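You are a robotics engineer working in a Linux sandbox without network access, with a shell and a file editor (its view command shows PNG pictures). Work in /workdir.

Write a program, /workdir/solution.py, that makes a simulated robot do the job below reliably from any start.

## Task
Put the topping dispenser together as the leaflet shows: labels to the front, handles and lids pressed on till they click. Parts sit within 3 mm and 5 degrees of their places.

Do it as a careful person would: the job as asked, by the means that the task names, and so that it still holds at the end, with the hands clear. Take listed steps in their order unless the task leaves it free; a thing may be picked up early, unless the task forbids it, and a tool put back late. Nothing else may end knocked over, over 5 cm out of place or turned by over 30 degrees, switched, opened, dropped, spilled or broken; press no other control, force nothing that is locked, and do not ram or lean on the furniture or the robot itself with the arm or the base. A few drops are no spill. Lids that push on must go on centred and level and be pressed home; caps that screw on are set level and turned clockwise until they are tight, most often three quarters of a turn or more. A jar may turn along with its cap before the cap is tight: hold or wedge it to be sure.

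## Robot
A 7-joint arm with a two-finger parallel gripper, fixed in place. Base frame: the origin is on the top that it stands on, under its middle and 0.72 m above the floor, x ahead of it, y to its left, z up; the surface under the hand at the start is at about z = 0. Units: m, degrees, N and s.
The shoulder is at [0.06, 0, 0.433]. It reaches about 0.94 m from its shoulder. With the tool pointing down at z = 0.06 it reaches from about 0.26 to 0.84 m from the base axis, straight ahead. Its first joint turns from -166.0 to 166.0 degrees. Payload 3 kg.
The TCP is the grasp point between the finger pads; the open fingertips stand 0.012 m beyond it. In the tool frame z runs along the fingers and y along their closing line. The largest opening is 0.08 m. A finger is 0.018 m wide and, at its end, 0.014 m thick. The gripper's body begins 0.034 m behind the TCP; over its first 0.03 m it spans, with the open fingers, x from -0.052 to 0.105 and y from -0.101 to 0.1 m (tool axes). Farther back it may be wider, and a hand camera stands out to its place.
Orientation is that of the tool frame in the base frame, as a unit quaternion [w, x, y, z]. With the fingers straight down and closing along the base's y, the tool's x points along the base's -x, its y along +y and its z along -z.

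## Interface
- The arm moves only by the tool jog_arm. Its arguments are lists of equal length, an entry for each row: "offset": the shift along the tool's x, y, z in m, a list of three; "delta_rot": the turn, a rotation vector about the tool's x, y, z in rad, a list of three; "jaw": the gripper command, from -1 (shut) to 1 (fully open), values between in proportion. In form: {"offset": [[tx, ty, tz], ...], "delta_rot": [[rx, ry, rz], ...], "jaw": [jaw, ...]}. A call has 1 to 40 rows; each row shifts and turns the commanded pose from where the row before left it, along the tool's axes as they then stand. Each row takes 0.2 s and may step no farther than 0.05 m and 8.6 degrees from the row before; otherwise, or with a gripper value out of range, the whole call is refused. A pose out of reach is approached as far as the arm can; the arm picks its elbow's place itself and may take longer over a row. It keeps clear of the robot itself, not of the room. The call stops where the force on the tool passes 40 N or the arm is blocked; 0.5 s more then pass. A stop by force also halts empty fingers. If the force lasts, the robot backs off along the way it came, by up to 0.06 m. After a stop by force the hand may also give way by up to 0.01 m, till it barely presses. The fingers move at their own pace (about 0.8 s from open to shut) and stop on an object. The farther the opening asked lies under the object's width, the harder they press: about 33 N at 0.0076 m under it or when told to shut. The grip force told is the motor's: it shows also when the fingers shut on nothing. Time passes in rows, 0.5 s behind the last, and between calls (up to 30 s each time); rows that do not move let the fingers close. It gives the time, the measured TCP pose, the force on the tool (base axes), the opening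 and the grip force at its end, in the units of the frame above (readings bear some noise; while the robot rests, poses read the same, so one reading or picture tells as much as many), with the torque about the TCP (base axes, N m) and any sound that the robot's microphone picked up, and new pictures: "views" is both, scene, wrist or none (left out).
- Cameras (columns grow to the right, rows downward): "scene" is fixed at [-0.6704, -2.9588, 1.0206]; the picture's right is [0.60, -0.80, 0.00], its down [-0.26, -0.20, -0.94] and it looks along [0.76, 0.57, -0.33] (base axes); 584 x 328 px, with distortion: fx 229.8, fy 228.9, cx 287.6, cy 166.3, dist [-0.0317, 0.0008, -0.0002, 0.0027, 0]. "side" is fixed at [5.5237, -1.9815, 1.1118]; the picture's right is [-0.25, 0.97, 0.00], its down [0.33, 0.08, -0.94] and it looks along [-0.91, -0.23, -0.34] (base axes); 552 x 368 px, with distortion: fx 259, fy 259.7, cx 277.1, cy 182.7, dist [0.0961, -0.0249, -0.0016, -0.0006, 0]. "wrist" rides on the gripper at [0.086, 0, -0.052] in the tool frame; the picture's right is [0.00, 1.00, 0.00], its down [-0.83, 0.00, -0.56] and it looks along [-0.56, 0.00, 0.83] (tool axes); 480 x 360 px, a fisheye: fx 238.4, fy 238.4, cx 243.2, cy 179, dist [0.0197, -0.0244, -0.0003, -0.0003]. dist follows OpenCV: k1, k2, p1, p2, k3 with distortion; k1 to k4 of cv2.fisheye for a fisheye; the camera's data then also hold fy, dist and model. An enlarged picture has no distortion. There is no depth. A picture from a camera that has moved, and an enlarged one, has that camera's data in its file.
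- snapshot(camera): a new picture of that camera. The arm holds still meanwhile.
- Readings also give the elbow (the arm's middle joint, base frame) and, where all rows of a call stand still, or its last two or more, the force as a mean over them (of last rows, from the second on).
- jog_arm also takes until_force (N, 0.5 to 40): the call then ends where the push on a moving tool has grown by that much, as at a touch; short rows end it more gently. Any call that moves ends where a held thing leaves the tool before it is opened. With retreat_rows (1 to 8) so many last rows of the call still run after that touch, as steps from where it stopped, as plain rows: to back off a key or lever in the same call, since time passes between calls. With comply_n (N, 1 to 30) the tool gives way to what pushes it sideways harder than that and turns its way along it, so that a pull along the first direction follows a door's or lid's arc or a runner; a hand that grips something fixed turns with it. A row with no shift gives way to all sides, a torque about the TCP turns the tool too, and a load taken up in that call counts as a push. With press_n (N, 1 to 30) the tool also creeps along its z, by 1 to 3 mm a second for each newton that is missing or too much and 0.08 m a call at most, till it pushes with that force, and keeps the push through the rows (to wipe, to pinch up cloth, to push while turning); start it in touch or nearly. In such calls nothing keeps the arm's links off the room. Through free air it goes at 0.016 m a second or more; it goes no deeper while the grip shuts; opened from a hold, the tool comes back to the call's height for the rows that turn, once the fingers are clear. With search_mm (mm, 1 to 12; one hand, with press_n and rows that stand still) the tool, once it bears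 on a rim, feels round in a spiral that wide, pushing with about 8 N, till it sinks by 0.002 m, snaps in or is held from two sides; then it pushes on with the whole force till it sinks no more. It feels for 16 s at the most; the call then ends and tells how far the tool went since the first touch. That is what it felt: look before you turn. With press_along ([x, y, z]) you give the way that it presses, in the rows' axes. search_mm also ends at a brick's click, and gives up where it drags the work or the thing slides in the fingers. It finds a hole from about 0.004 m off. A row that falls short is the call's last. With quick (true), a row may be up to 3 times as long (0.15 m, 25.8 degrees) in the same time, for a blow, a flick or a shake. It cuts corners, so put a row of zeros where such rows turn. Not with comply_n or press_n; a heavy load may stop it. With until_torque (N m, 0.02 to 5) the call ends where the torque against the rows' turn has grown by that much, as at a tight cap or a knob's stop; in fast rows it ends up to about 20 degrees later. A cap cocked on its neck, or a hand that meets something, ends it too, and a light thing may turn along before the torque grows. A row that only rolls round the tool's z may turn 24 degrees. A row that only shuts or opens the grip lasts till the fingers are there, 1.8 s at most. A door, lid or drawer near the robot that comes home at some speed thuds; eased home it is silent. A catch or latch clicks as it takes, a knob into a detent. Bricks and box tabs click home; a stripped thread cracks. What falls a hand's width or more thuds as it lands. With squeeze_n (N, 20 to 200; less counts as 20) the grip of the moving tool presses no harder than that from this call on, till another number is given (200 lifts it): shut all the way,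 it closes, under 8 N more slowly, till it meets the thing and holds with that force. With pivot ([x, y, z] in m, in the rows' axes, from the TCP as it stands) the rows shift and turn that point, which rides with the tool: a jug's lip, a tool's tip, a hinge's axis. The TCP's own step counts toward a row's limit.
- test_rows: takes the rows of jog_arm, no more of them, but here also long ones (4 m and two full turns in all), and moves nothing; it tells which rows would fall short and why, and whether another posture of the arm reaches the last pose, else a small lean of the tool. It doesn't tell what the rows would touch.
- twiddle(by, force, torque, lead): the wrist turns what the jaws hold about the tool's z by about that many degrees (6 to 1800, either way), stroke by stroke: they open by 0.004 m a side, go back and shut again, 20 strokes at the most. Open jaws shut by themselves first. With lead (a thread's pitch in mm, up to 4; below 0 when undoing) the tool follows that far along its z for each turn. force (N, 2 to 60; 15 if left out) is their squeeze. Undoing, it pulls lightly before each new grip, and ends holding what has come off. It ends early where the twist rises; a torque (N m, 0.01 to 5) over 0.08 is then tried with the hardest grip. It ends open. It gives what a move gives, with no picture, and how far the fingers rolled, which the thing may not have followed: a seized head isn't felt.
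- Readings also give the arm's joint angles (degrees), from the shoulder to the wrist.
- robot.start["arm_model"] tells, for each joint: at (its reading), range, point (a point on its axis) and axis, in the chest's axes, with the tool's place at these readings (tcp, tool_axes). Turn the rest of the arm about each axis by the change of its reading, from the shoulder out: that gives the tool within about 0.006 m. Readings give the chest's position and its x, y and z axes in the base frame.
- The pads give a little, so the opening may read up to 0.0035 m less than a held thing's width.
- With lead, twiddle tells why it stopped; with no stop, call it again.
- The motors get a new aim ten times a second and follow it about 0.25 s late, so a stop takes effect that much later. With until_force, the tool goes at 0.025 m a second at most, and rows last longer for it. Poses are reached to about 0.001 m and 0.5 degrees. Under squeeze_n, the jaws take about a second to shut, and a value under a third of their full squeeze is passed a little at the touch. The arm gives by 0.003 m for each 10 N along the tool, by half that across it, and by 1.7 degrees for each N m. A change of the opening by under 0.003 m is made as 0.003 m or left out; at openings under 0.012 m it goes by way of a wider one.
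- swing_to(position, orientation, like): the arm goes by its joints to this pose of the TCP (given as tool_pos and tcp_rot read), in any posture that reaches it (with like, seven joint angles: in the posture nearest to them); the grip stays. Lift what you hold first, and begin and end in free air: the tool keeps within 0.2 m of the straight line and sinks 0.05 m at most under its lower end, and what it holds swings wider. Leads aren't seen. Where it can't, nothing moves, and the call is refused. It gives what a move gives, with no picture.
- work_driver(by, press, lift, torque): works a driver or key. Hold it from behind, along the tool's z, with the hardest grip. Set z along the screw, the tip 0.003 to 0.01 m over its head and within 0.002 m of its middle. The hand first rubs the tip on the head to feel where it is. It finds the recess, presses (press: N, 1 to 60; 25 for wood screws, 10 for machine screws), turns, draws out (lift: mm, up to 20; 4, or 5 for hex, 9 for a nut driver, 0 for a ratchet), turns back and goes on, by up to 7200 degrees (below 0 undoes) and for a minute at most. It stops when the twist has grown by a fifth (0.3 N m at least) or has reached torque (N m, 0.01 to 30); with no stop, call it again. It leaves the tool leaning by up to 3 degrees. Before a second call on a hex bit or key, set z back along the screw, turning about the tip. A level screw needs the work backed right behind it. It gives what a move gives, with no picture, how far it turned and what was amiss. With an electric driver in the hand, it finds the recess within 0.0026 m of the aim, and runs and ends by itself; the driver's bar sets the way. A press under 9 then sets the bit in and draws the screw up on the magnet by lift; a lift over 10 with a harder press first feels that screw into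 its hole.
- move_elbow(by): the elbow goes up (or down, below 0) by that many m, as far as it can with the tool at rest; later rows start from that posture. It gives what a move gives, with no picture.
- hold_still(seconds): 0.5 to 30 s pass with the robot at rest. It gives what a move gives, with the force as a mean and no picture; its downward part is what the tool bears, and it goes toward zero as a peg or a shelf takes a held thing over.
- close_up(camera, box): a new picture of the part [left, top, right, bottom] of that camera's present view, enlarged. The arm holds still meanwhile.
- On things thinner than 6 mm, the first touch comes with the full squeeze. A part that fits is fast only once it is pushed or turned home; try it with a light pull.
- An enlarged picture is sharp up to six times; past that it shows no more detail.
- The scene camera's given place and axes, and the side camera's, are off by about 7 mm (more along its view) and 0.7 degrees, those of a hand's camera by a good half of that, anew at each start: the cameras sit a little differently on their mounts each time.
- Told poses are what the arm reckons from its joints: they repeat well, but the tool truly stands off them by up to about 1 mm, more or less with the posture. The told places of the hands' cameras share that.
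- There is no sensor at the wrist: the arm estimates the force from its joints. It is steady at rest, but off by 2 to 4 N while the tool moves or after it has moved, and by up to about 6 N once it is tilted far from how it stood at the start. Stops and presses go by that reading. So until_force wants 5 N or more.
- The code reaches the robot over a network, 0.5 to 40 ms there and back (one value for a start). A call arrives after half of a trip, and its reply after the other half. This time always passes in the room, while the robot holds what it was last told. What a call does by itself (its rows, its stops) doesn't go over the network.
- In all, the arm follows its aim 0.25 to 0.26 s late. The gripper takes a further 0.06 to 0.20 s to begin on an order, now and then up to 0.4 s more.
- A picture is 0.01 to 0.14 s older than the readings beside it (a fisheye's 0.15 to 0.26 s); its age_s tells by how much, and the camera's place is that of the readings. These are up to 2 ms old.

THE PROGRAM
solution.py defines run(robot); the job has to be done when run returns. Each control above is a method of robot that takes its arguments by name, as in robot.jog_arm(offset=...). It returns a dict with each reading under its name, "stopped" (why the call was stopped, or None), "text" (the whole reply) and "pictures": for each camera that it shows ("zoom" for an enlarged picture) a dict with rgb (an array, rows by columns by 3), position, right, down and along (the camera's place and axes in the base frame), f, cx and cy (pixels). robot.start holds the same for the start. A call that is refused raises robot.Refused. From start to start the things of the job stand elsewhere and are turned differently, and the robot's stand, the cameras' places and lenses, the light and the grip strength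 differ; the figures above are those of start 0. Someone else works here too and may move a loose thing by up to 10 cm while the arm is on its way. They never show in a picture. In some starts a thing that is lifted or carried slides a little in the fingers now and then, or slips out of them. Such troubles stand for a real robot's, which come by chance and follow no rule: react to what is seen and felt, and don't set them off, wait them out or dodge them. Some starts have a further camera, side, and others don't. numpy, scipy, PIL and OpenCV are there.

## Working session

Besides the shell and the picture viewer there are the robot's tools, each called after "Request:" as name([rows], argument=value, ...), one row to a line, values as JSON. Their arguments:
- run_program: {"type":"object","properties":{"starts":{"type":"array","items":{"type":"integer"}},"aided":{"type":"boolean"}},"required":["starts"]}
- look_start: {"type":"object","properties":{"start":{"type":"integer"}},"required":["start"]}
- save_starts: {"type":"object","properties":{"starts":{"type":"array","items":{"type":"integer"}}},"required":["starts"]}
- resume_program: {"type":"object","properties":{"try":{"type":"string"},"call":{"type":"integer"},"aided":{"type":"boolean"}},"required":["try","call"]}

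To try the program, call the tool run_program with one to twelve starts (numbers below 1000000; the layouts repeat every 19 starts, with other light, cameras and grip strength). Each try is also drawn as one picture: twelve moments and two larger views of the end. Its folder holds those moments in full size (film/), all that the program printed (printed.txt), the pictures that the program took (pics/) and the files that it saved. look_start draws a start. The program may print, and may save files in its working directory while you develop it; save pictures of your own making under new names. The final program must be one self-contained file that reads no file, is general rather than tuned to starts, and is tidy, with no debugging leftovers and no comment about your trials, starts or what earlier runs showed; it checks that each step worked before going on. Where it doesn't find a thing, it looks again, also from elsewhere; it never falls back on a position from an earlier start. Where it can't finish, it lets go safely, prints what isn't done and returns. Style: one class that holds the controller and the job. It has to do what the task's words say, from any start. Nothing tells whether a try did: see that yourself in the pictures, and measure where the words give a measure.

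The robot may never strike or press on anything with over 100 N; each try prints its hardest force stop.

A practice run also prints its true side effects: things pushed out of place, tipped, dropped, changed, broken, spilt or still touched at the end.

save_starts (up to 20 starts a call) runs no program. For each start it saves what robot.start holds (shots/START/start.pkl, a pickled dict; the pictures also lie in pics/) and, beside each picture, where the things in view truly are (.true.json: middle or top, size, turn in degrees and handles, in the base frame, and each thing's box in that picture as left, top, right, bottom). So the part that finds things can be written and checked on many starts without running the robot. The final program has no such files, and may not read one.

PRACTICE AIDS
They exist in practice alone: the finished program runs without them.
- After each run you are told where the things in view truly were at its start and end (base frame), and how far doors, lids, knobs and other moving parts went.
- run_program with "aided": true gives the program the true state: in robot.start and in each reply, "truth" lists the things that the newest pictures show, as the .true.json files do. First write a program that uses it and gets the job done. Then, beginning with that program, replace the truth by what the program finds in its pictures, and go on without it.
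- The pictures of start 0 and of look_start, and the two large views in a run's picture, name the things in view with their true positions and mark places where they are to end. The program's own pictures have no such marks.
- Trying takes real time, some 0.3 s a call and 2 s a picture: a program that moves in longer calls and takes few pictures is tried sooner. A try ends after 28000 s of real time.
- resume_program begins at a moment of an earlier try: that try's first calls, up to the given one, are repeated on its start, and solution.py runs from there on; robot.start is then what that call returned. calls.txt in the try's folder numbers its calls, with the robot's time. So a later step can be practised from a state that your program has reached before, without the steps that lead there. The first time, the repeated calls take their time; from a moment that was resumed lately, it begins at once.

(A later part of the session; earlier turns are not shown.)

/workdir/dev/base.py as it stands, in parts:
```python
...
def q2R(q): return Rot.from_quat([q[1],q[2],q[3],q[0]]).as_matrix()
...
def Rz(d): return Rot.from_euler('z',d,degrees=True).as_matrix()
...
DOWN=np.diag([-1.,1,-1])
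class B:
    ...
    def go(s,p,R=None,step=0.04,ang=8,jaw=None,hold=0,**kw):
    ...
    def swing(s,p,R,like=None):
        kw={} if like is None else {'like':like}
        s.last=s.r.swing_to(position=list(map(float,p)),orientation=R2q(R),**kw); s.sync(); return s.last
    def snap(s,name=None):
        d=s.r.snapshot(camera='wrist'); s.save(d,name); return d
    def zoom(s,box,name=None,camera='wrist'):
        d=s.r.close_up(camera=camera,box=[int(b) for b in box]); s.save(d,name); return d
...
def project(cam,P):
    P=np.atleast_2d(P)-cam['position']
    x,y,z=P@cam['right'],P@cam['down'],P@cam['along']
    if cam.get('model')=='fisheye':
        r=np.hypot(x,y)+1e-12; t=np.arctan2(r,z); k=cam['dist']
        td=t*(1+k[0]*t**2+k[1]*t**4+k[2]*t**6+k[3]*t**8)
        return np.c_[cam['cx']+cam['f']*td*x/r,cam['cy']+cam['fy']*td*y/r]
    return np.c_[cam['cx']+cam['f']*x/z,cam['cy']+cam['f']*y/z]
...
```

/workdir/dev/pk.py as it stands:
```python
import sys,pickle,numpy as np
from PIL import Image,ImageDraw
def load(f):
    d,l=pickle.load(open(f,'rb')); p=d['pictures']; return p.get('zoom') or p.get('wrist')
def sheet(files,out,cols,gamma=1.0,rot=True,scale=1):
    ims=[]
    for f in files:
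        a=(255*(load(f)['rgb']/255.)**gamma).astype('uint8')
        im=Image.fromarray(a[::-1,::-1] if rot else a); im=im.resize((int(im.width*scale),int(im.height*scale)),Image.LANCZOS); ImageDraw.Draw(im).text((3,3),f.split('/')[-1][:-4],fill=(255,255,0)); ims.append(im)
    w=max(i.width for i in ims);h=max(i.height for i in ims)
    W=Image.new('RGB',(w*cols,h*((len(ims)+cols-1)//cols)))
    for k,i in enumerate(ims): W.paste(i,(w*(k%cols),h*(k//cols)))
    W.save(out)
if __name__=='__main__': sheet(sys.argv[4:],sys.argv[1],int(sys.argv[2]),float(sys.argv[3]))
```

View /tmp/a.png

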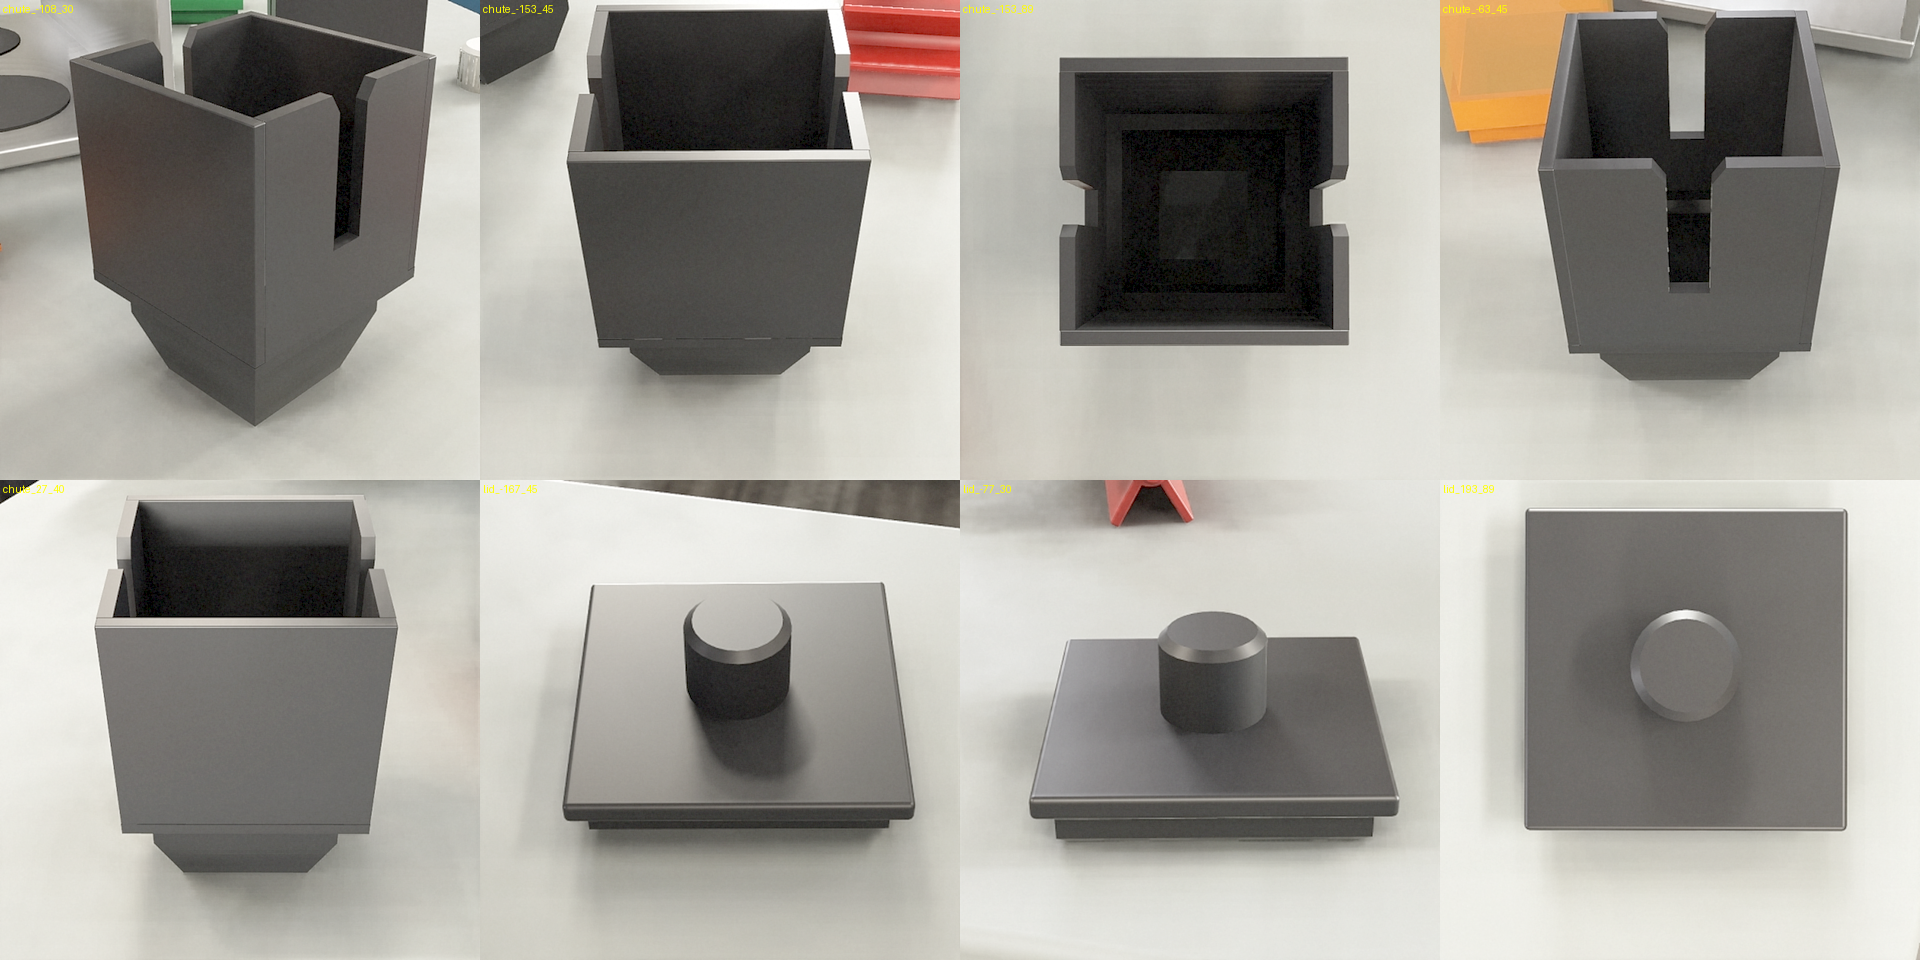

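View /tmp/b.png

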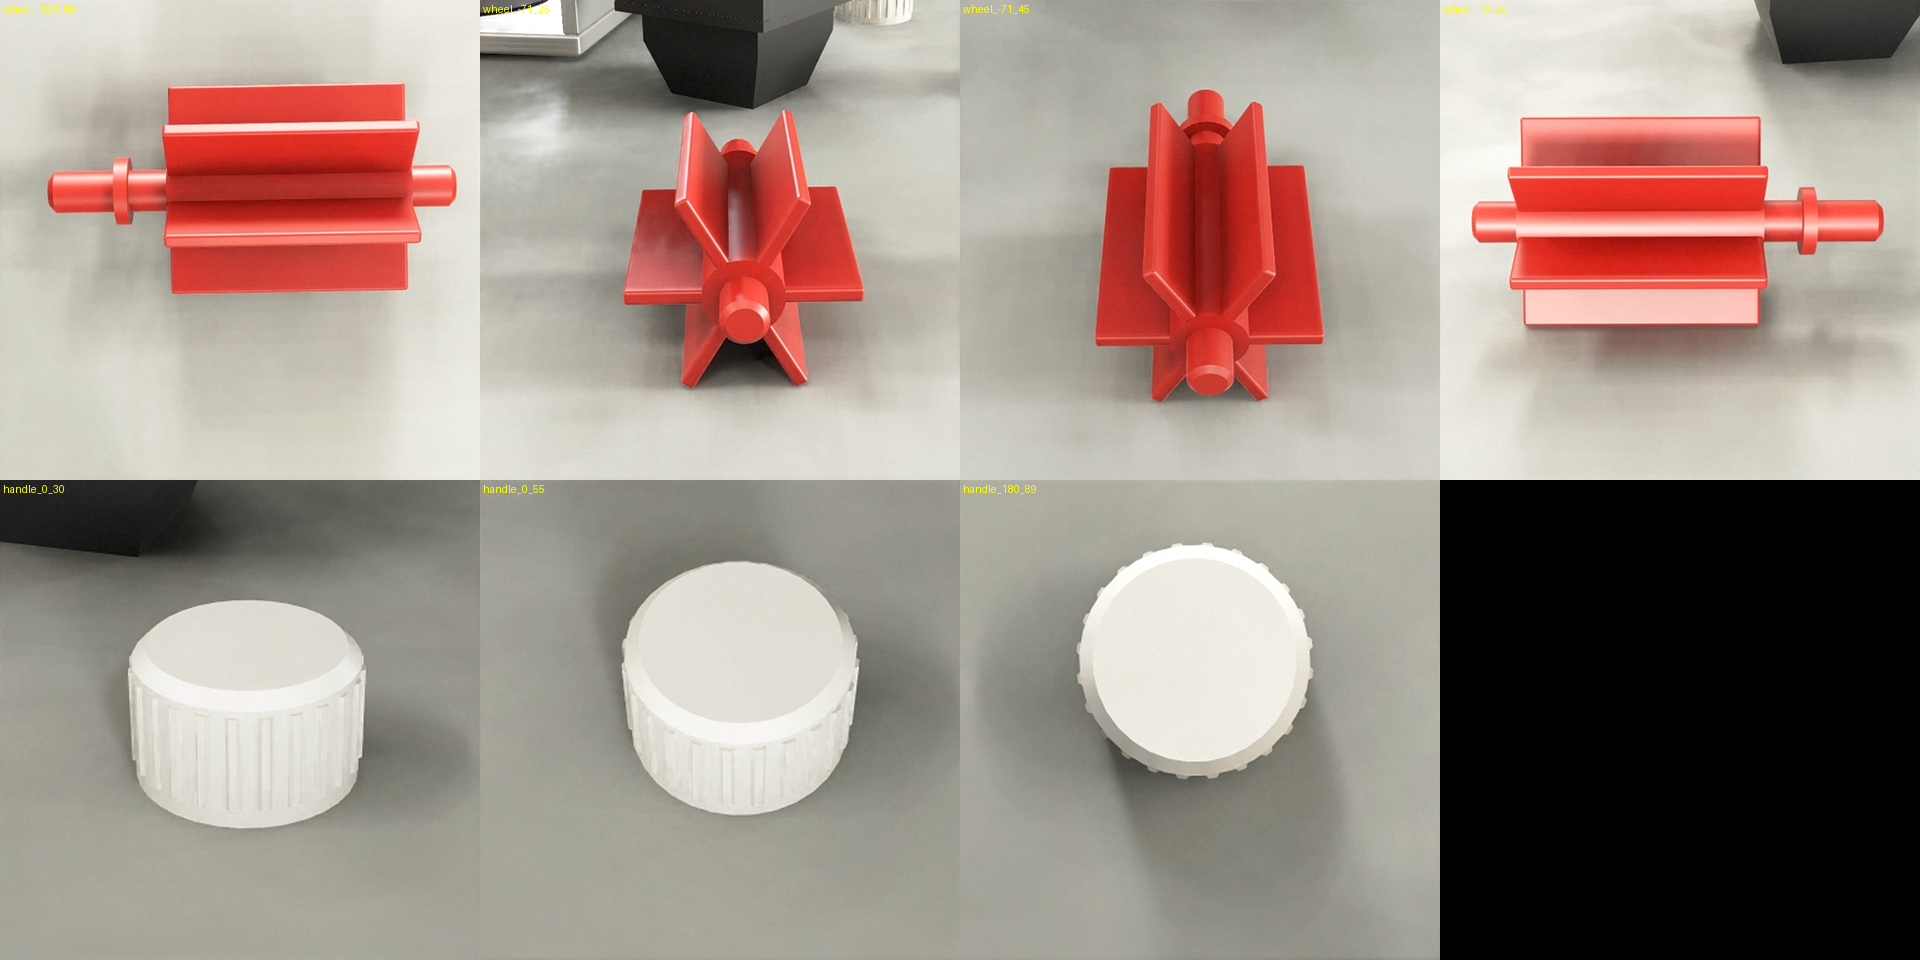

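View /tmp/c.png

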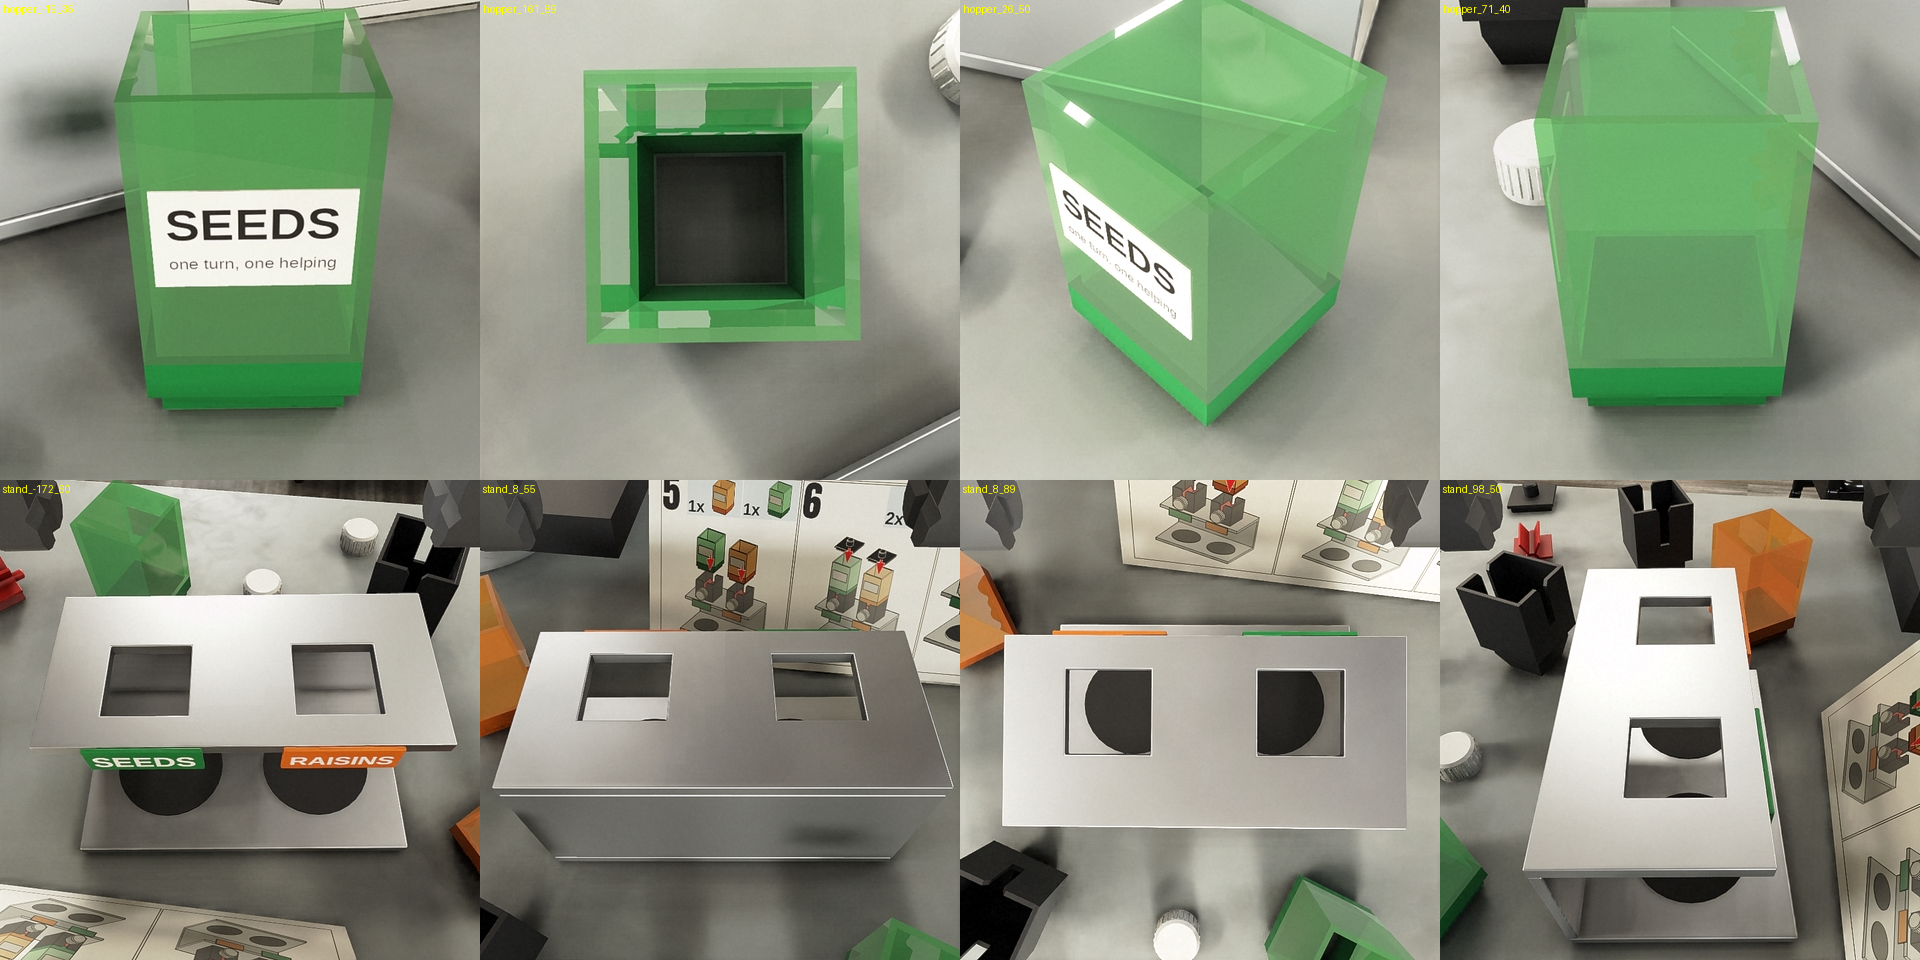

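```bash
cd /workdir; cat > dev/meas.py <<'E'
import sys; sys.path.insert(0,'dev')
from base import *; from pk import load
from scipy.optimize import least_squares
R='runs/005_start9/'
poses={'chute':[0.347,0.064,-153],'wheel':[0.479,0.064,-161],'handle':[0.529,0.237,0],'lid':[0.53,-0.076,103],'hopper':[0.431,0.418,71],'stand':[0.29,0.317,-82]}
# picks: sheet coords, local point expr in mm
P={
'chute_-153_89':[(1060,58,'-28,28,84'),(1348,58,'-28,-28,84'),(1060,345,'28,28,84'),(1348,345,'28,-28,84'),(1075,72,'-ci,ci,84'),(1333,331,'ci,-ci,84'),(1060,166,'-cc,28,84'),(1060,237,'cc,28,84')],
'chute_-63_45':[(1539,168,'28,28,84'),(1840,168,'-28,28,84'),(1569,353,'28,28,cz'),(1811,351,'-28,28,cz'),(1669,293,'cs,28,csz'),(1711,292,'-cs,28,csz'),(1666,181,'cs,28,ccz'),(1712,181,'-cs,28,ccz'),(1652,168,'cc,28,84'),(1726,168,'-cc,28,84'),(1630,380,'cf,cf,0'),(1750,379,'-cf,cf,0'),(1600,358,'cg,cg,cgz'),(1780,357,'-cg,cg,cgz'),(1565,12,'28,-28,84'),(1808,11,'-28,-28,84')],
'chute_-108_30':[(255,426,'cf,cf,0'),(131,311,'cg,-cg,cgz'),(377,310,'-cg,cg,cgz'),(167,368,'cf,-cf,0'),(340,367,'-cf,cf,0'),(70,60,'28,-28,84'),(437,56,'-28,28,84'),(94,277,'28,-28,cz'),(414,277,'-28,28,cz'),(254,128,'28,28,84')],
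'chute_27_40':[(95,627,'-28,28,84'),(398,627,'-28,-28,84'),(122,833,'-28,28,cz'),(369,833,'-28,-28,cz'),(184,872,'-cf,cf,0'),(307,872,'-cf,-cf,0'),(154,842,'-cg,cg,cgz'),(338,842,'-cg,-cg,cgz')],
'lid_193_89':[(1525,508,'-28,-28,lz'),(1847,509,'28,-28,lz'),(1525,829,'-28,28,lz'),(1847,830,'28,28,lz'),(1631,666,'-lk,0,lkz'),(1741,666,'lk,0,lkz')],
'lid_-77_30':[(1030,797,'-28,28,lz'),(1399,797,'-28,-28,lz'),(1031,816,'-28,28,lb'),(1398,815,'-28,-28,lb'),(1057,838,'-lp,lp,0'),(1373,837,'-lp,-lp,0'),(1068,638,'28,28,lz'),(1357,637,'28,-28,lz'),(1158,640,'0,lk,lkz'),(1268,640,'0,-lk,lkz'),(1212,631,'0,0,26')],
'hopper_161_89':[(584,71,'28,-28,95'),(856,67,'-28,-28,95'),(587,343,'28,28,95'),(861,339,'-28,28,95'),(598,86,'hi,-hi,95'),(845,325,'-hi,hi,95')],
'hopper_-19_35':[(114,98,'-28,-28,95'),(392,96,'28,-28,95'),(141,12,'-28,28,95'),(356,9,'28,28,95'),(148,397,'-28,-28,hb'),(360,395,'28,-28,hb'),(144,365,'-28,-28,hc'),(364,362,'28,-28,hc'),(163,408,'-hs,-hs,hsz'),(344,406,'hs,-hs,hsz'),(147,192,'-hl,-28,hl1'),(360,189,'hl,-28,hl1'),(156,287,'-hl,-28,hl0'),(352,284,'hl,-28,hl0')],
'hopper_71_40':[(1535,120,'28,-28,95'),(1817,122,'28,28,95'),(1573,397,'28,-28,hb'),(1781,396,'28,28,hb'),(1588,405,'hs,-hs,hsz'),(1766,404,'hs,hs,hsz')],
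'stand_8_89':[(1003,636,'105,sf,105'),(1406,637,'-105,sf,105'),(1003,825,'105,sb,105'),(1406,829,'-105,sb,105'),(1065,669,'sx+sh,sy-sh,105'),(1152,669,'sx-sh,sy-sh,105'),(1065,754,'sx+sh,sy+sh,105'),(1152,755,'sx-sh,sy+sh,105'),(1257,669,'-sx+sh,sy-sh,105'),(1345,670,'-sx-sh,sy-sh,105'),(1257,756,'-sx+sh,sy+sh,105'),(1345,756,'-sx-sh,sy+sh,105'),(1061,625,'105,-63,sbz'),(1349,626,'-105,-63,sbz')],
'stand_-172_60':[(65,597,'-105,sb,105'),(418,593,'105,sb,105'),(30,748,'-105,sf,105'),(457,744,'105,sf,105'),(110,646,'-sx-sh,sy+sh,105'),(193,645,'-sx+sh,sy+sh,105'),(100,717,'-sx-sh,sy-sh,105'),(190,716,'-sx+sh,sy-sh,105'),(291,644,'sx-sh,sy+sh,105'),(375,643,'sx+sh,sy+sh,105'),(295,715,'sx-sh,sy-sh,105'),(385,714,'sx+sh,sy-sh,105'),(80,850,'-105,-63,sbz'),(407,847,'105,-63,sbz'),(80,749,'-sx-sl,sf-2,sl1'),(204,748,'-sx+sl,sf-2,sl1'),(87,770,'-sx-sl,sf-2,sl0'),(204,769,'-sx+sl,sf-2,sl0'),(171,815,'-sx,sd,sbz')],
'stand_98_50':[(1588,569,'105,sb,105'),(1734,568,'105,sf,105'),(1523,870,'-105,sb,105'),(1776,868,'-105,sf,105'),(1776,877,'-105,sf,stz'),(1797,936,'-105,-63,sbz')],
'stand_8_55':[(540,632,'105,sf,105'),(906,631,'-105,sf,105'),(493,788,'105,sb,105'),(953,786,'-105,sb,105')],
'wheel_-161_89':[(48,191,'0,-39,18'),(457,185,'0,39,18'),(114,157,'-wc,wc0,18'),(132,157,'-wc,wc1,18'),(115,224,'wc,wc0,18'),(168,87,'-20,w0,19'),(404,84,'-20,w1,19'),(172,293,'20,w0,19'),(408,290,'20,w1,19'),(163,129,'-wt,w0,wtz'),(419,125,'-wt,w1,wtz'),(164,238,'wt,w0,wtz'),(421,234,'wt,w1,wtz'),(56,171,'-wr,-37.5,18'),(56,212,'wr,-37.5,18')],
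'wheel_19_35':[(1472,222,'0,39,18'),(1884,220,'0,-39,18'),(1509,168,'-wt,w1,wtz'),(1767,167,'-wt,w0,wtz'),(1522,118,'wt,w1,wtz'),(1760,117,'wt,w0,wtz'),(1510,283,'-20,w1,19'),(1767,282,'-20,w0,19')],
}
val=dict(ci=25,cc=7,cz=28,cs=4.5,csz=48,ccz=81,cf=15,cg=22,cgz=20,lz=11,lk=9,lkz=24,lb=8,lp=24,hi=25,hb=8,hc=20,hs=24,hsz=2,hl=23,hl1=70,hl0=45,sf=-37,sb=63,sx=50,sh=22,sy=0,sbz=5,sl=30,sl1=105,sl0=88,sd=-40,stz=99,wc=6,wc0=-26,wc1=-23,w0=-16,w1=30,wt=10,wtz=35,wr=4)
keys=list(val);parts=list(poses);cams={n:load(R+n+'.pkl') for n in P}
def res(x,show=False):
    v=dict(zip(keys,x[:len(keys)])); o=len(keys); dp=x[o:o+3]/1e3; dr=Rot.from_rotvec(x[o+3:o+6]/1e3).as_matrix(); o+=6; out=[]
    for n,pk in P.items():
        k=parts.index(n.split('_')[0]); d=x[o+3*k:o+3*k+3]; b=poses[parts[k]]
        c=dict(cams[n]); M=np.c_[c['right'],c['down'],c['along']]; c['position']=c['position']+M@dp; M=M@dr; c['right'],c['down'],c['along']=M.T
        L=np.array([eval(e,{},v) for _,_,e in pk])/1e3
        W=L@Rz(b[2]+d[2]).T+[b[0]+d[0]/1e3,b[1]+d[1]/1e3,0]
        uv=479-np.array([(a%480,b_%480) for a,b_,_ in pk])
        e=project(c,W)-uv; out.append(e.ravel())
        if show: print(n,np.round(np.linalg.norm(e,axis=1),1))
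    return np.r_[np.concatenate(out),x[o:]*1.0]
x=least_squares(res,np.r_[list(val.values()),np.zeros(6+18)],loss='soft_l1').x
res(x,True); print({k:round(float(v),1) for k,v in zip(keys,x)}); print(np.round(x[len(keys):],2))
E
python3 dev/meas.py
```

```text
chute_-153_89 [292.  287.  296.2 283.4 253.8 245.  293.6 294.6]
chute_-63_45 [2.5 6.3 1.  1.7 0.3 0.8 0.4 1.6 3.5 4.4 5.4 4.6 1.6 0.7 6.4 8.5]
chute_-108_30 [ 9.9  2.6  3.9 11.2 11.7  7.1  7.2  3.4  5.3  7.8]
chute_27_40 [5.4 5.6 2.1 2.1 5.2 5.3 3.4 1.9]
lid_193_89 [315.5 326.9 313.4 329.    9.5  19.8]
lid_-77_30 [  5.6   1.6   5.7   0.6   3.7   1.1   5.2   3.5 101.7  95.4   8.8]
hopper_161_89 [0.4 0.8 0.4 0.8 1.1 0.3]
hopper_-19_35 [12.3 11.1  2.5  2.6  0.6  1.1  0.5  1.   0.5  0.7  0.3  0.7  0.5  0.9]
hopper_71_40 [13.4  7.5  4.3  4.1  4.2  4.3]
stand_8_89 [2.1 0.5 1.3 0.6 0.4 0.6 2.2 1.7 0.9 0.5 1.4 1.9 0.3 0.9]
stand_-172_60 [2.1 1.2 1.2 1.2 1.7 1.1 1.2 1.8 0.9 2.1 1.6 1.7 2.3 0.4 3.4 1.9 4.3 2.
 2.2]
stand_98_50 [1.2 2.4 1.2 1.  2.6 1.2]
stand_8_55 [1.2 1.1 1.5 2.7]
wheel_-161_89 [0.7 7.2 0.  0.3 0.3 1.2 2.5 1.2 2.2 2.7 2.2 0.7 1.1 0.2 0.7]
wheel_19_35 [2.  3.  5.3 1.7 4.7 3.2 4.  2.4]
{'ci': 23.5, 'cc': 6.8, 'cz': 26.0, 'cs': 4.4, 'csz': 47.6, 'ccz': 79.8, 'cf': 16.5, 'cg': 22.3, 'cgz': 15.9, 'lz': 9.6, 'lk': -7.4, 'lkz': 22.9, 'lb': 6.5, 'lp': 25.1, 'hi': 24.9, 'hb': 11.1, 'hc': 23.4, 'hs': 24.9, 'hsz': 3.3, 'hl': 23.0, 'hl1': 75.6, 'hl0': 49.2, 'sf': -37.5, 'sb': 62.0, 'sx': 50.2, 'sh': 22.8, 'sy': 2.5, 'sbz': 7.8, 'sl': 30.6, 'sl1': 108.0, 'sl0': 83.3, 'sd': -40.6, 'stz': 97.0, 'wc': 6.5, 'wc0': -26.2, 'wc1': -22.6, 'w0': -15.4, 'w1': 30.1, 'wt': 9.5, 'wtz': 35.5, 'wr': 4.0}
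[ 0.36 -1.39 -2.06 13.28  8.18  9.64  1.82  1.03  0.14  4.11  0.93  0.1
  0.   -0.   -0.    1.93  2.35 -0.87  1.81  1.22  0.18  0.77  0.75 -0.47]
```

```bash
cd /workdir; python3 - <<'E'
s=open('dev/meas.py').read()
import re
s=re.sub(r"'chute_-153_89':.*\n","'chute_-153_89':[(1060,58,'-28,-28,84'),(1348,58,'-28,28,84'),(1060,345,'28,-28,84'),(1348,345,'28,28,84'),(1075,72,'-ci,-ci,84'),(1333,331,'ci,ci,84'),(1060,166,'-cc,-28,84'),(1060,237,'cc,-28,84')],\n",s)
s=re.sub(r"'lid_193_89':.*\n","'lid_193_89':[(1525,508,'28,-28,lz'),(1847,509,'-28,-28,lz'),(1525,829,'28,28,lz'),(1847,830,'-28,28,lz'),(1631,666,'lk,0,lkz'),(1741,666,'-lk,0,lkz')],\n",s)
open('dev/meas.py','w').write(s)
E
python3 dev/meas.py
```

```text
chute_-153_89 [0.3 4.2 4.3 6.1 2.  4.1 2.  1.7]
chute_-63_45 [5.2 7.5 0.9 1.8 0.4 1.2 0.2 1.1 5.7 6.2 6.4 5.2 1.1 0.8 8.3 9.5]
chute_-108_30 [11.1  2.7  3.3 12.4 12.1  8.8  8.2  3.4  5.   9. ]
chute_27_40 [5.8 4.8 2.9 2.8 4.5 4.5 4.3 3.8]
lid_193_89 [10.4  9.6 11.1 10.9 10.7 10.8]
lid_-77_30 [2.7 0.7 2.3 0.4 5.  4.6 2.8 3.8 2.1 0.4 5.5]
hopper_161_89 [1.  1.3 0.3 0.8 1.  0.4]
hopper_-19_35 [11.2  9.9  1.6  1.8  0.6  0.9  0.4  1.   0.5  0.6  0.3  0.5  0.5  1. ]
hopper_71_40 [12.5  6.7  4.4  4.6  4.5  4.6]
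stand_8_89 [1.8 0.6 0.9 0.5 0.4 0.5 2.2 1.7 0.9 0.6 1.4 1.9 0.1 0.7]
stand_-172_60 [2.1 1.4 0.9 1.1 1.7 1.1 1.1 1.8 0.9 2.1 1.5 1.6 2.1 0.7 3.4 1.9 4.2 2.
 2.2]
stand_98_50 [1.1 2.4 1.2 1.2 2.5 1.7]
stand_8_55 [1.1 0.9 1.1 2.5]
wheel_-161_89 [0.6 6.5 0.1 0.3 0.4 1.5 2.8 1.3 2.  2.6 1.9 0.7 1.1 0.2 0.6]
wheel_19_35 [1.4 3.7 5.8 2.1 5.  3.4 4.7 3.1]
{'ci': 24.9, 'cc': 6.8, 'cz': 25.7, 'cs': 4.4, 'csz': 47.1, 'ccz': 79.3, 'cf': 16.5, 'cg': 22.3, 'cgz': 15.5, 'lz': 10.5, 'lk': 9.0, 'lkz': 23.4, 'lb': 7.3, 'lp': 25.0, 'hi': 24.9, 'hb': 11.0, 'hc': 23.3, 'hs': 24.9, 'hsz': 3.2, 'hl': 23.0, 'hl1': 75.4, 'hl0': 49.0, 'sf': -37.5, 'sb': 61.8, 'sx': 50.1, 'sh': 22.8, 'sy': 2.4, 'sbz': 7.8, 'sl': 30.6, 'sl1': 107.9, 'sl0': 83.3, 'sd': -40.5, 'stz': 97.2, 'wc': 6.5, 'wc0': -26.2, 'wc1': -22.7, 'w0': -15.5, 'w1': 30.0, 'wt': 9.5, 'wtz': 35.4, 'wr': 4.0}
[ 0.28 -1.7  -1.67 12.05  8.43  9.79  1.86  1.44 -0.33  4.07  0.83  0.11
  0.    0.    0.    1.87  1.09 -0.6   1.7   1.25  0.2   0.87  0.75 -0.48]
```

```bash
cd /workdir; python3 - <<'E'
s=open('dev/meas.py').read()
s=s.replace("M=M@dr;","kk=list(P).index(n); ev=x[o+18+6*kk:o+24+6*kk]; c['position']=c['position']+ev[:3]/1e3; M=M@dr@Rot.from_rotvec(ev[3:]/1e3).as_matrix();")
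s=s.replace("x[o:]*1.0]","x[o:o+18]*1.0,x[o+18:]*0.15]").replace("np.zeros(6+18)","np.zeros(6+18+6*len(P))").replace("print(np.round(x[len(keys):],2))","print(np.round(x[len(keys):],1).reshape(-1,6))")
open('dev/meas2.py','w').write(s)
E
python3 dev/meas2.py; python3 - <<'E'
import sys; sys.path.insert(0,'/workdir/dev')
from base import *
import glob
for f in sorted(glob.glob('/workdir/runs/005_start9/*.pkl'))[:8]:
    d,l=pickle.load(open(f,'rb')); c=d['pictures']['zoom']; R=q2R(l['tcp_rot'])
    print(f[-18:],R.T@(c['position']-l['tool_pos']),R.T@c['along'],c['f'],c['cx'],c['cy'],c['age_s'],list(d))
E
```

```text
chute_-153_89 [0.5 0.7 0.4 0.5 0.4 0.5 0.2 0.5]
chute_-63_45 [1.7 1.5 0.7 0.6 0.4 1.  0.3 0.6 0.4 0.4 0.6 0.6 0.5 0.5 2.1 0.7]
chute_-108_30 [0.7 0.1 0.1 1.4 0.4 0.6 0.6 1.4 0.7 0.4]
chute_27_40 [0.5 0.1 1.  0.1 0.3 0.3 0.3 0.7]
lid_193_89 [0.9 0.3 0.7 0.5 0.8 0.9]
lid_-77_30 [0.5 0.5 0.7 0.5 0.5 1.3 0.4 0.4 0.8 0.6 9. ]
hopper_161_89 [0.2 0.4 0.2 0.7 0.9 0.4]
hopper_-19_35 [1.6 0.8 1.2 0.7 0.4 0.4 0.4 0.7 0.1 0.2 0.2 0.1 0.3 0.6]
hopper_71_40 [2.2 0.8 0.4 0.1 0.3 0.2]
stand_8_89 [2.  0.5 0.5 0.5 1.  0.5 1.  0.6 0.1 1.  0.5 1.1 0.3 0.1]
stand_-172_60 [0.5 0.4 0.5 0.6 1.1 0.4 0.3 1.1 0.2 2.2 1.4 1.  0.4 0.4 2.2 1.5 4.9 2.
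 3.1]
stand_98_50 [0.6 0.4 0.5 0.6 2.7 1.8]
stand_8_55 [0.5 1.9 0.4 0.9]
wheel_-161_89 [0.6 0.5 0.1 0.2 0.1 2.8 3.5 1.5 1.3 0.5 0.4 0.5 0.4 0.2 0.3]
wheel_19_35 [0.8 0.8 1.3 0.9 1.  1.3 0.6 0.8]
{'ci': 25.2, 'cc': 6.9, 'cz': 28.1, 'cs': 4.4, 'csz': 49.1, 'ccz': 80.8, 'cf': 16.1, 'cg': 22.1, 'cgz': 18.2, 'lz': 9.8, 'lk': 9.1, 'lkz': 22.7, 'lb': 6.4, 'lp': 24.9, 'hi': 25.0, 'hb': 10.1, 'hc': 21.9, 'hs': 24.8, 'hsz': 2.5, 'hl': 23.2, 'hl1': 73.3, 'hl0': 47.2, 'sf': -37.3, 'sb': 62.4, 'sx': 50.1, 'sh': 22.7, 'sy': 2.6, 'sbz': 8.3, 'sl': 30.4, 'sl1': 106.4, 'sl0': 82.0, 'sd': -40.4, 'stz': 96.2, 'wc': 6.4, 'wc0': -26.3, 'wc1': -22.9, 'w0': -15.5, 'w1': 29.1, 'wt': 9.4, 'wtz': 35.5, 'wr': 3.9}
[[  0.9  -4.6  -1.2  -0.6   6.8   6.8]
 [  0.1   0.1  -0.4   0.2   0.    0.1]
 [ -0.    0.   -0.    0.1   0.1  -0.4]
 [  0.    0.    0.2   0.    0.   -0.3]
 [ -0.6  -1.6   2.8   2.7  -1.   -1.6]
 [ -0.9  -0.7   2.3  -1.5   5.    4.3]
 [  0.    1.5   1.6   0.4   3.1   3. ]
 [ -1.   -1.6   2.1  -2.2  -2.8  -0.7]
 [ -1.5  -1.2   0.1   8.4  -0.2  -0.5]
 [ -1.3  -1.   -1.1  -4.5   0.3  -0.9]
 [ -0.8  -1.8   0.9   0.4  -0.4   2.4]
 [  0.6  -1.2  -2.  -11.8   2.3   4.3]
 [ -1.5   0.9  -1.4 -10.8  -2.   -8.6]
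 [ -0.4  -0.7   0.3   2.1  -0.8  -1.9]
 [  0.1   0.4   0.6   7.2  -4.5  -0.2]
 [ -0.6  -0.8   1.8   5.3  -1.   -1.8]
 [  0.1  -0.6   0.2   1.8  -0.8  -0.1]
 [ -3.3  -0.8  -2.8  -0.4   2.4   1.4]
 [ -5.   -0.9  -0.1  -2.3   0.6  -0.8]]
/chute_-108_30.pkl [ 0.08642772  0.00011598 -0.05160383] [-0.56444374 -0.00106429  0.82549392] 830.9 242.6 241.6 0.221 ['stopped', 'text', '3.49 times; it has an f, cx and cy of its own', 'truth', 'pictures']
/chute_-153_45.pkl [ 0.08624825  0.00071871 -0.05192458] [-5.63521338e-01  1.58069657e-04  8.26041946e-01] 830.9 242.6 241.6 0.211 ['stopped', 'text', '3.49 times; it has an f, cx and cy of its own', 'truth', 'pictures']
/chute_-153_89.pkl [ 0.08642111  0.00054326 -0.05171621] [-5.64638169e-01  1.17780056e-04  8.25416158e-01] 830.9 242.6 241.6 0.223 ['stopped', 'text', '3.49 times; it has an f, cx and cy of its own', 'truth', 'pictures']
9/chute_-63_45.pkl [ 8.55248333e-02  3.89564400e-05 -5.16224890e-02] [-0.5604855  -0.00167267  0.82815603] 830.9 242.6 241.6 0.222 ['stopped', 'text', '3.49 times; it has an f, cx and cy of its own', 'truth', 'pictures']
t9/chute_27_40.pkl [ 0.08628434 -0.00057874 -0.05179128] [-0.56030146 -0.00117792  0.82836252] 830.9 242.6 241.6 0.221 ['stopped', 'text', '3.49 times; it has an f, cx and cy of its own', 'truth', 'pictures']
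t9/handle_0_30.pkl [ 0.08663329 -0.00076163 -0.05162744] [-5.60908358e-01  3.61296185e-04  8.27902484e-01] 1403.9 241.0 239.8 0.233 ['stopped', 'text', '5.89 times; it has an f, cx and cy of its own', 'truth', 'pictures']
t9/handle_0_55.pkl [ 0.08649058 -0.00072641 -0.05144154] [-5.60704942e-01 -5.31304942e-04  8.27987830e-01] 1403.9 241.0 239.8 0.222 ['stopped', 'text', '5.89 times; it has an f, cx and cy of its own', 'truth', 'pictures']
/handle_180_89.pkl [ 0.08657581  0.00058517 -0.05181716] [-5.62885252e-01  8.74835178e-05  8.26605538e-01] 1403.9 241.0 239.8 0.229 ['stopped', 'text', '5.89 times; it has an f, cx and cy of its own', 'truth', 'pictures']
```

```bash
cd /workdir; python3 -c "
from PIL import Image
import glob
print(Image.open('runs/005_start9/film.png').size,[ (f,Image.open(f).size) for f in glob.glob('runs/005_start9/film/*')][:3])"
```

```text
(1280, 1000) [('runs/005_start9/film/08_93s.png', (640, 400)), ('runs/005_start9/film/09_107s.png', (640, 400)), ('runs/005_start9/film/10_122s.png', (640, 400))]
```

View /workdir/runs/005_start9/film.png

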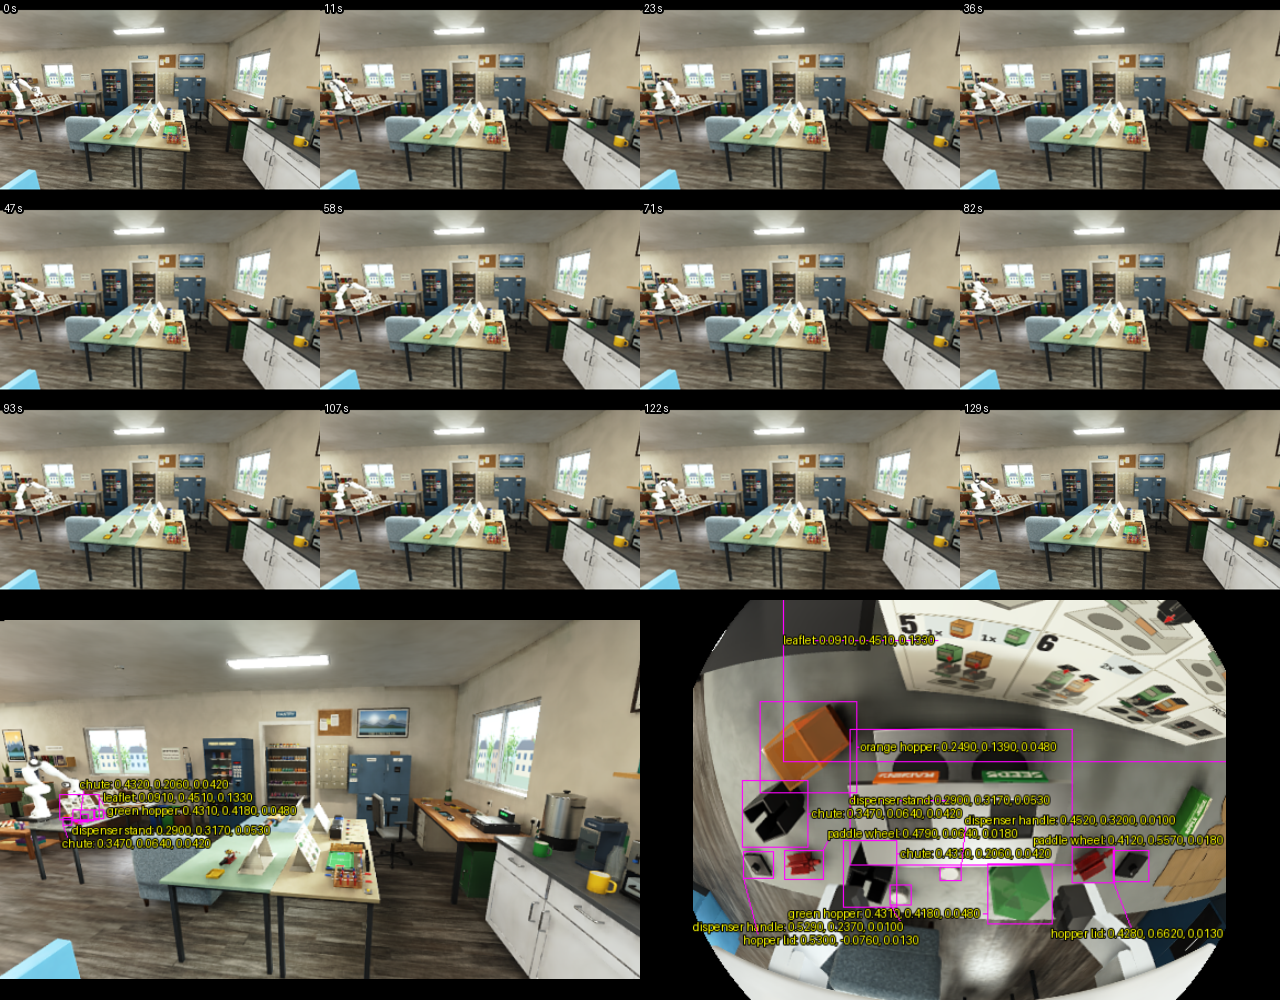

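```bash
cd /workdir; python3 - <<'E'
import pickle,numpy as np
for s in range(19):
    d=pickle.load(open(f'shots/{s}/start.pkl','rb'))
    for n in ('scene','side'):
        c=d['pictures'][n]; P=np.array([0.3,0.2,0.5])-c['position']; z=P@c['along']
        print(s,n,c['position'],round(np.linalg.norm(P),2),np.round([c['cx']+c['f']*(P@c['right'])/z,c['cy']+c['f']*(P@c['down'])/z]),c['f'],end=' | ')
    print()
E
```

```text
0 scene [-0.6704 -2.9588  1.0206] 3.35 [121. 134.] 229.8 | 0 side [ 5.5237 -1.9815  1.1118] 5.69 [474. 126.] 259.0 | 
1 scene [ 0.7603 -4.6538  0.8282] 4.89 [ 73. 142.] 242.8 | 1 side [ 0.4242 -5.3163  0.9365] 5.53 [ 87. 158.] 289.1 | 
2 scene [ 1.382  -2.4027  0.9949] 2.86 [123. 137.] 240.6 | 2 side [ 3.7072 -2.6475  0.9956] 4.47 [ 84. 162.] 211.5 | 
3 scene [ 1.6174 -2.7306  1.3067] 3.31 [ 81. 144.] 285.8 | 3 side [ 2.879  -2.9786  1.307 ] 4.17 [ 78. 157.] 257.8 | 
4 scene [1.1086 2.5456 1.4714] 2.66 [417. 136.] 215.7 | 4 side [ 3.6008 -2.5671  1.4727] 4.42 [ 81. 162.] 219.7 | 
5 scene [ 3.1093 -2.5882  1.4808] 4.08 [ 59. 144.] 263.7 | 5 side [ 4.1871 -2.2318  1.4806] 4.69 [ 82. 153.] 209.0 | 
6 scene [ 0.1839 -4.2038  0.7482] 4.41 [ 60. 140.] 262.8 | 6 side [-0.6109 -5.1446  0.962 ] 5.44 [ 69. 158.] 338.8 | 
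7 scene [ 1.1959 -2.1611  1.3178] 2.65 [126. 145.] 240.3 | 7 side [ 1.1002 -2.3056  0.6468] 2.63 [139. 151.] 208.7 | 
8 scene [ 1.8031 -2.6318  0.8321] 3.22 [ 99. 134.] 251.8 | 8 side [ 2.9915 -2.8008  0.8325] 4.04 [ 83. 161.] 228.9 | 
9 scene [ 3.8087 -2.6117  0.9217] 4.52 [ 58. 144.] 245.7 | 9 side [ 2.6231 -2.7523  0.9214] 3.78 [ 93. 156.] 224.9 | 
10 scene [ 2.5653 -2.6713  1.3498] 3.75 [ 80. 137.] 257.9 | 10 side [ 4.723  -2.0126  1.3496] 5.02 [ 89. 144.] 195.3 | 
11 scene [0.0134 1.07   1.4151] 1.29 [377. 178.] 207.6 | 11 side [ 3.1874 -2.6893  1.3626] 4.17 [ 81. 163.] 229.7 | 
12 scene [ 2.5395 -4.9227  0.8957] 5.6 [ 73. 117.] 248.2 | 12 side [1.8022 1.5831 0.9714] 2.1 [481. 158.] 283.2 | 
13 scene [ 2.2006 -3.8703  1.2527] 4.55 [ 68. 139.] 367.5 | 13 side [ 4.632  -2.1056  0.9523] 4.93 [ 85. 153.] 191.3 | 
14 scene [ 1.3449 -2.328   1.0647] 2.79 [126. 138.] 237.5 | 14 side [5.4013 2.3669 1.299 ] 5.6 [457. 108.] 277.8 | 
15 scene [ 4.1735 -2.5184  0.9134] 4.75 [ 64. 138.] 236.5 | 15 side [4.9203 2.5187 0.9128] 5.19 [451. 146.] 184.7 | 
16 scene [ 1.5443 -2.677   1.568 ] 3.31 [ 92. 147.] 284.4 | 16 side [5.1068 2.5221 1.5678] 5.44 [457. 112.] 261.6 | 
17 scene [ 2.2022 -3.0464  1.0121] 3.8 [ 83. 137.] 284.6 | 17 side [-0.1662  0.8911  0.9287] 0.94 [370. 150.] 245.6 | 
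18 scene [ 2.6637 -2.6758  1.2164] 3.79 [ 71. 136.] 262.3 | 18 side [ 2.6311 -3.3846  1.4591] 4.38 [ 77. 157.] 296.7 | 
```

```bash
cd /workdir; cat > dev/e1.py <<'E'
def run(robot):
    b=B(robot)
    c=robot.start['pictures']['side']; print(c['along'],c['right'])
    p=np.array([0.35,0.35,0.62])
    v=p-c['position']; v/=np.linalg.norm(v)
    h=np.cross(v,[0,0,1.]); h/=np.linalg.norm(h); z=np.cross(v,h); z*=-np.sign(z[2])
    b.go([0.4,0.2,0.5])
    for nm,R in [('y',np.c_[np.cross(v,z),v,z]),('x',np.c_[-v,np.cross(z,-v),z])]:
        b.swing(p,R)
        for jaw in (1,-1):
            b.go(p,R,jaw=jaw,hold=6)
            u=project(c,p-R[:,2]*0.1)[0]; b.zoom([u[0]-65,u[1]-65,u[0]+65,u[1]+65],f'g_{nm}_{jaw}',camera='side')
            u=project(c,p-R[:,2]*0.02)[0]; b.zoom([u[0]-25,u[1]-25,u[0]+25,u[1]+25],f'f_{nm}_{jaw}',camera='side')
    for jaw in (1,0.0,-1):
        b.go(p,R,jaw=jaw,hold=6)
        b.zoom([100,180,385,355] if jaw==1 else [170,220,315,355],f'w_{jaw}')
        print(b.last['grip_width'])
    b.go([0.45,0.1,0.3],DOWN)
    for i in range(4):
        print(b.last['tool_pos'],b.last['tcp_rot'],b.last['wrist_force']); d=b.snap(); print(d['pictures']['wrist']['position'],d['pictures']['wrist']['along']); b.last=robot.hold_still(seconds=0.5)
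E
cat dev/base.py dev/e1.py > solution.py
```

```text
(no output)
```

Request:
run_program(starts=[17])

```text
start 17: the program ran to its end; ended at 37 s after 30 calls; force stops 0; side effects: none; picture: runs/006_start17/film.png
truly, at the start (base frame, m): dispenser stand middle [0.312, 0.263, 0.053], turned 83.0 degrees; chute middle [0.35, 0.079, 0.042], turned 120.0 degrees; paddle wheel middle [0.452, 0.05, 0.018], turned 167.0 degrees; green hopper middle [0.373, 0.462, 0.048], turned -159.0 degrees; chute middle [0.486, 0.665, 0.042], turned -109.0 degrees; paddle wheel middle [0.448, 0.442, 0.018], turned -176.0 degrees; orange hopper middle [0.301, -0.024, 0.048], turned 88.0 degrees; dispenser handle middle [0.457, 0.189, 0.01], turned 83.0 degrees; hopper lid middle [0.529, -0.05, 0.013], turned -141.0 degrees; dispenser handle middle [0.509, 0.382, 0.01], turned 133.0 degrees; hopper lid middle [0.456, 0.564, 0.013], turned 102.0 degrees
truly, at the end (base frame, m): dispenser stand middle [0.312, 0.263, 0.053], turned 83.0 degrees; chute middle [0.35, 0.079, 0.042], turned 120.0 degrees; paddle wheel middle [0.452, 0.05, 0.018], turned 167.0 degrees; green hopper middle [0.373, 0.462, 0.048], turned -159.0 degrees; chute middle [0.486, 0.665, 0.042], turned -109.0 degrees; paddle wheel middle [0.448, 0.442, 0.018], turned -176.0 degrees; orange hopper middle [0.301, -0.024, 0.048], turned 88.0 degrees; dispenser handle middle [0.457, 0.189, 0.01], turned 83.0 degrees; hopper lid middle [0.529, -0.05, 0.013], turned -141.0 degrees; dispenser handle middle [0.509, 0.382, 0.01], turned 133.0 degrees; hopper lid middle [0.456, 0.564, 0.013], turned 102.0 degrees
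[ 0.6733 -0.4321 -0.6   ] [-0.5401 -0.8416  0.    ]
0.0798
0.0397
0.0
[0.4504, 0.1003, 0.3004] [0.002, -0.003, 1.0, 0.0] [1.2, -0.3, 0.2]
[0.3637 0.0993 0.3517] [ 0.5656  0.0039 -0.8246]
[0.4509, 0.1003, 0.3009] [0.004, -0.001, 1.0, -0.001] [1.1, 0.1, -0.7]
[0.3642 0.0996 0.3521] [ 0.568   0.001  -0.8231]
[0.4509, 0.1003, 0.3008] [0.003, -0.001, 1.0, -0.001] [1.1, 0.2, -0.7]
[0.3642 0.0996 0.3521] [ 0.5678  0.001  -0.8232]
[0.4509, 0.1003, 0.3008] [0.003, -0.001, 1.0, -0.001] [1.1, 0.2, -0.7]
[0.3642 0.0996 0.3521] [ 0.5679  0.001  -0.8232]
```

```bash
cd /workdir; R=runs/006_start17; python3 - <<'E'
import sys; sys.path.insert(0,'dev')
import pk,glob
R='runs/006_start17/'
pk.sheet([R+n+'.pkl' for n in ['g_y_1','g_x_1','f_y_1','f_y_-1','f_x_1','f_x_-1','w_1','w_-1']],'/tmp/a.png',4,0.8,rot=False)
for n in ['g_y_1','f_y_1','g_x_1']:
    c=pk.load(R+n+'.pkl'); print(c['f'],c['cx'],c['cy'],c['rgb'].shape)
E
```

```text
732.8 98.4 458.1 (372, 552, 3)
1864.8 -150.6 691.1 (372, 552, 3)
732.8 98.4 458.1 (372, 552, 3)
```

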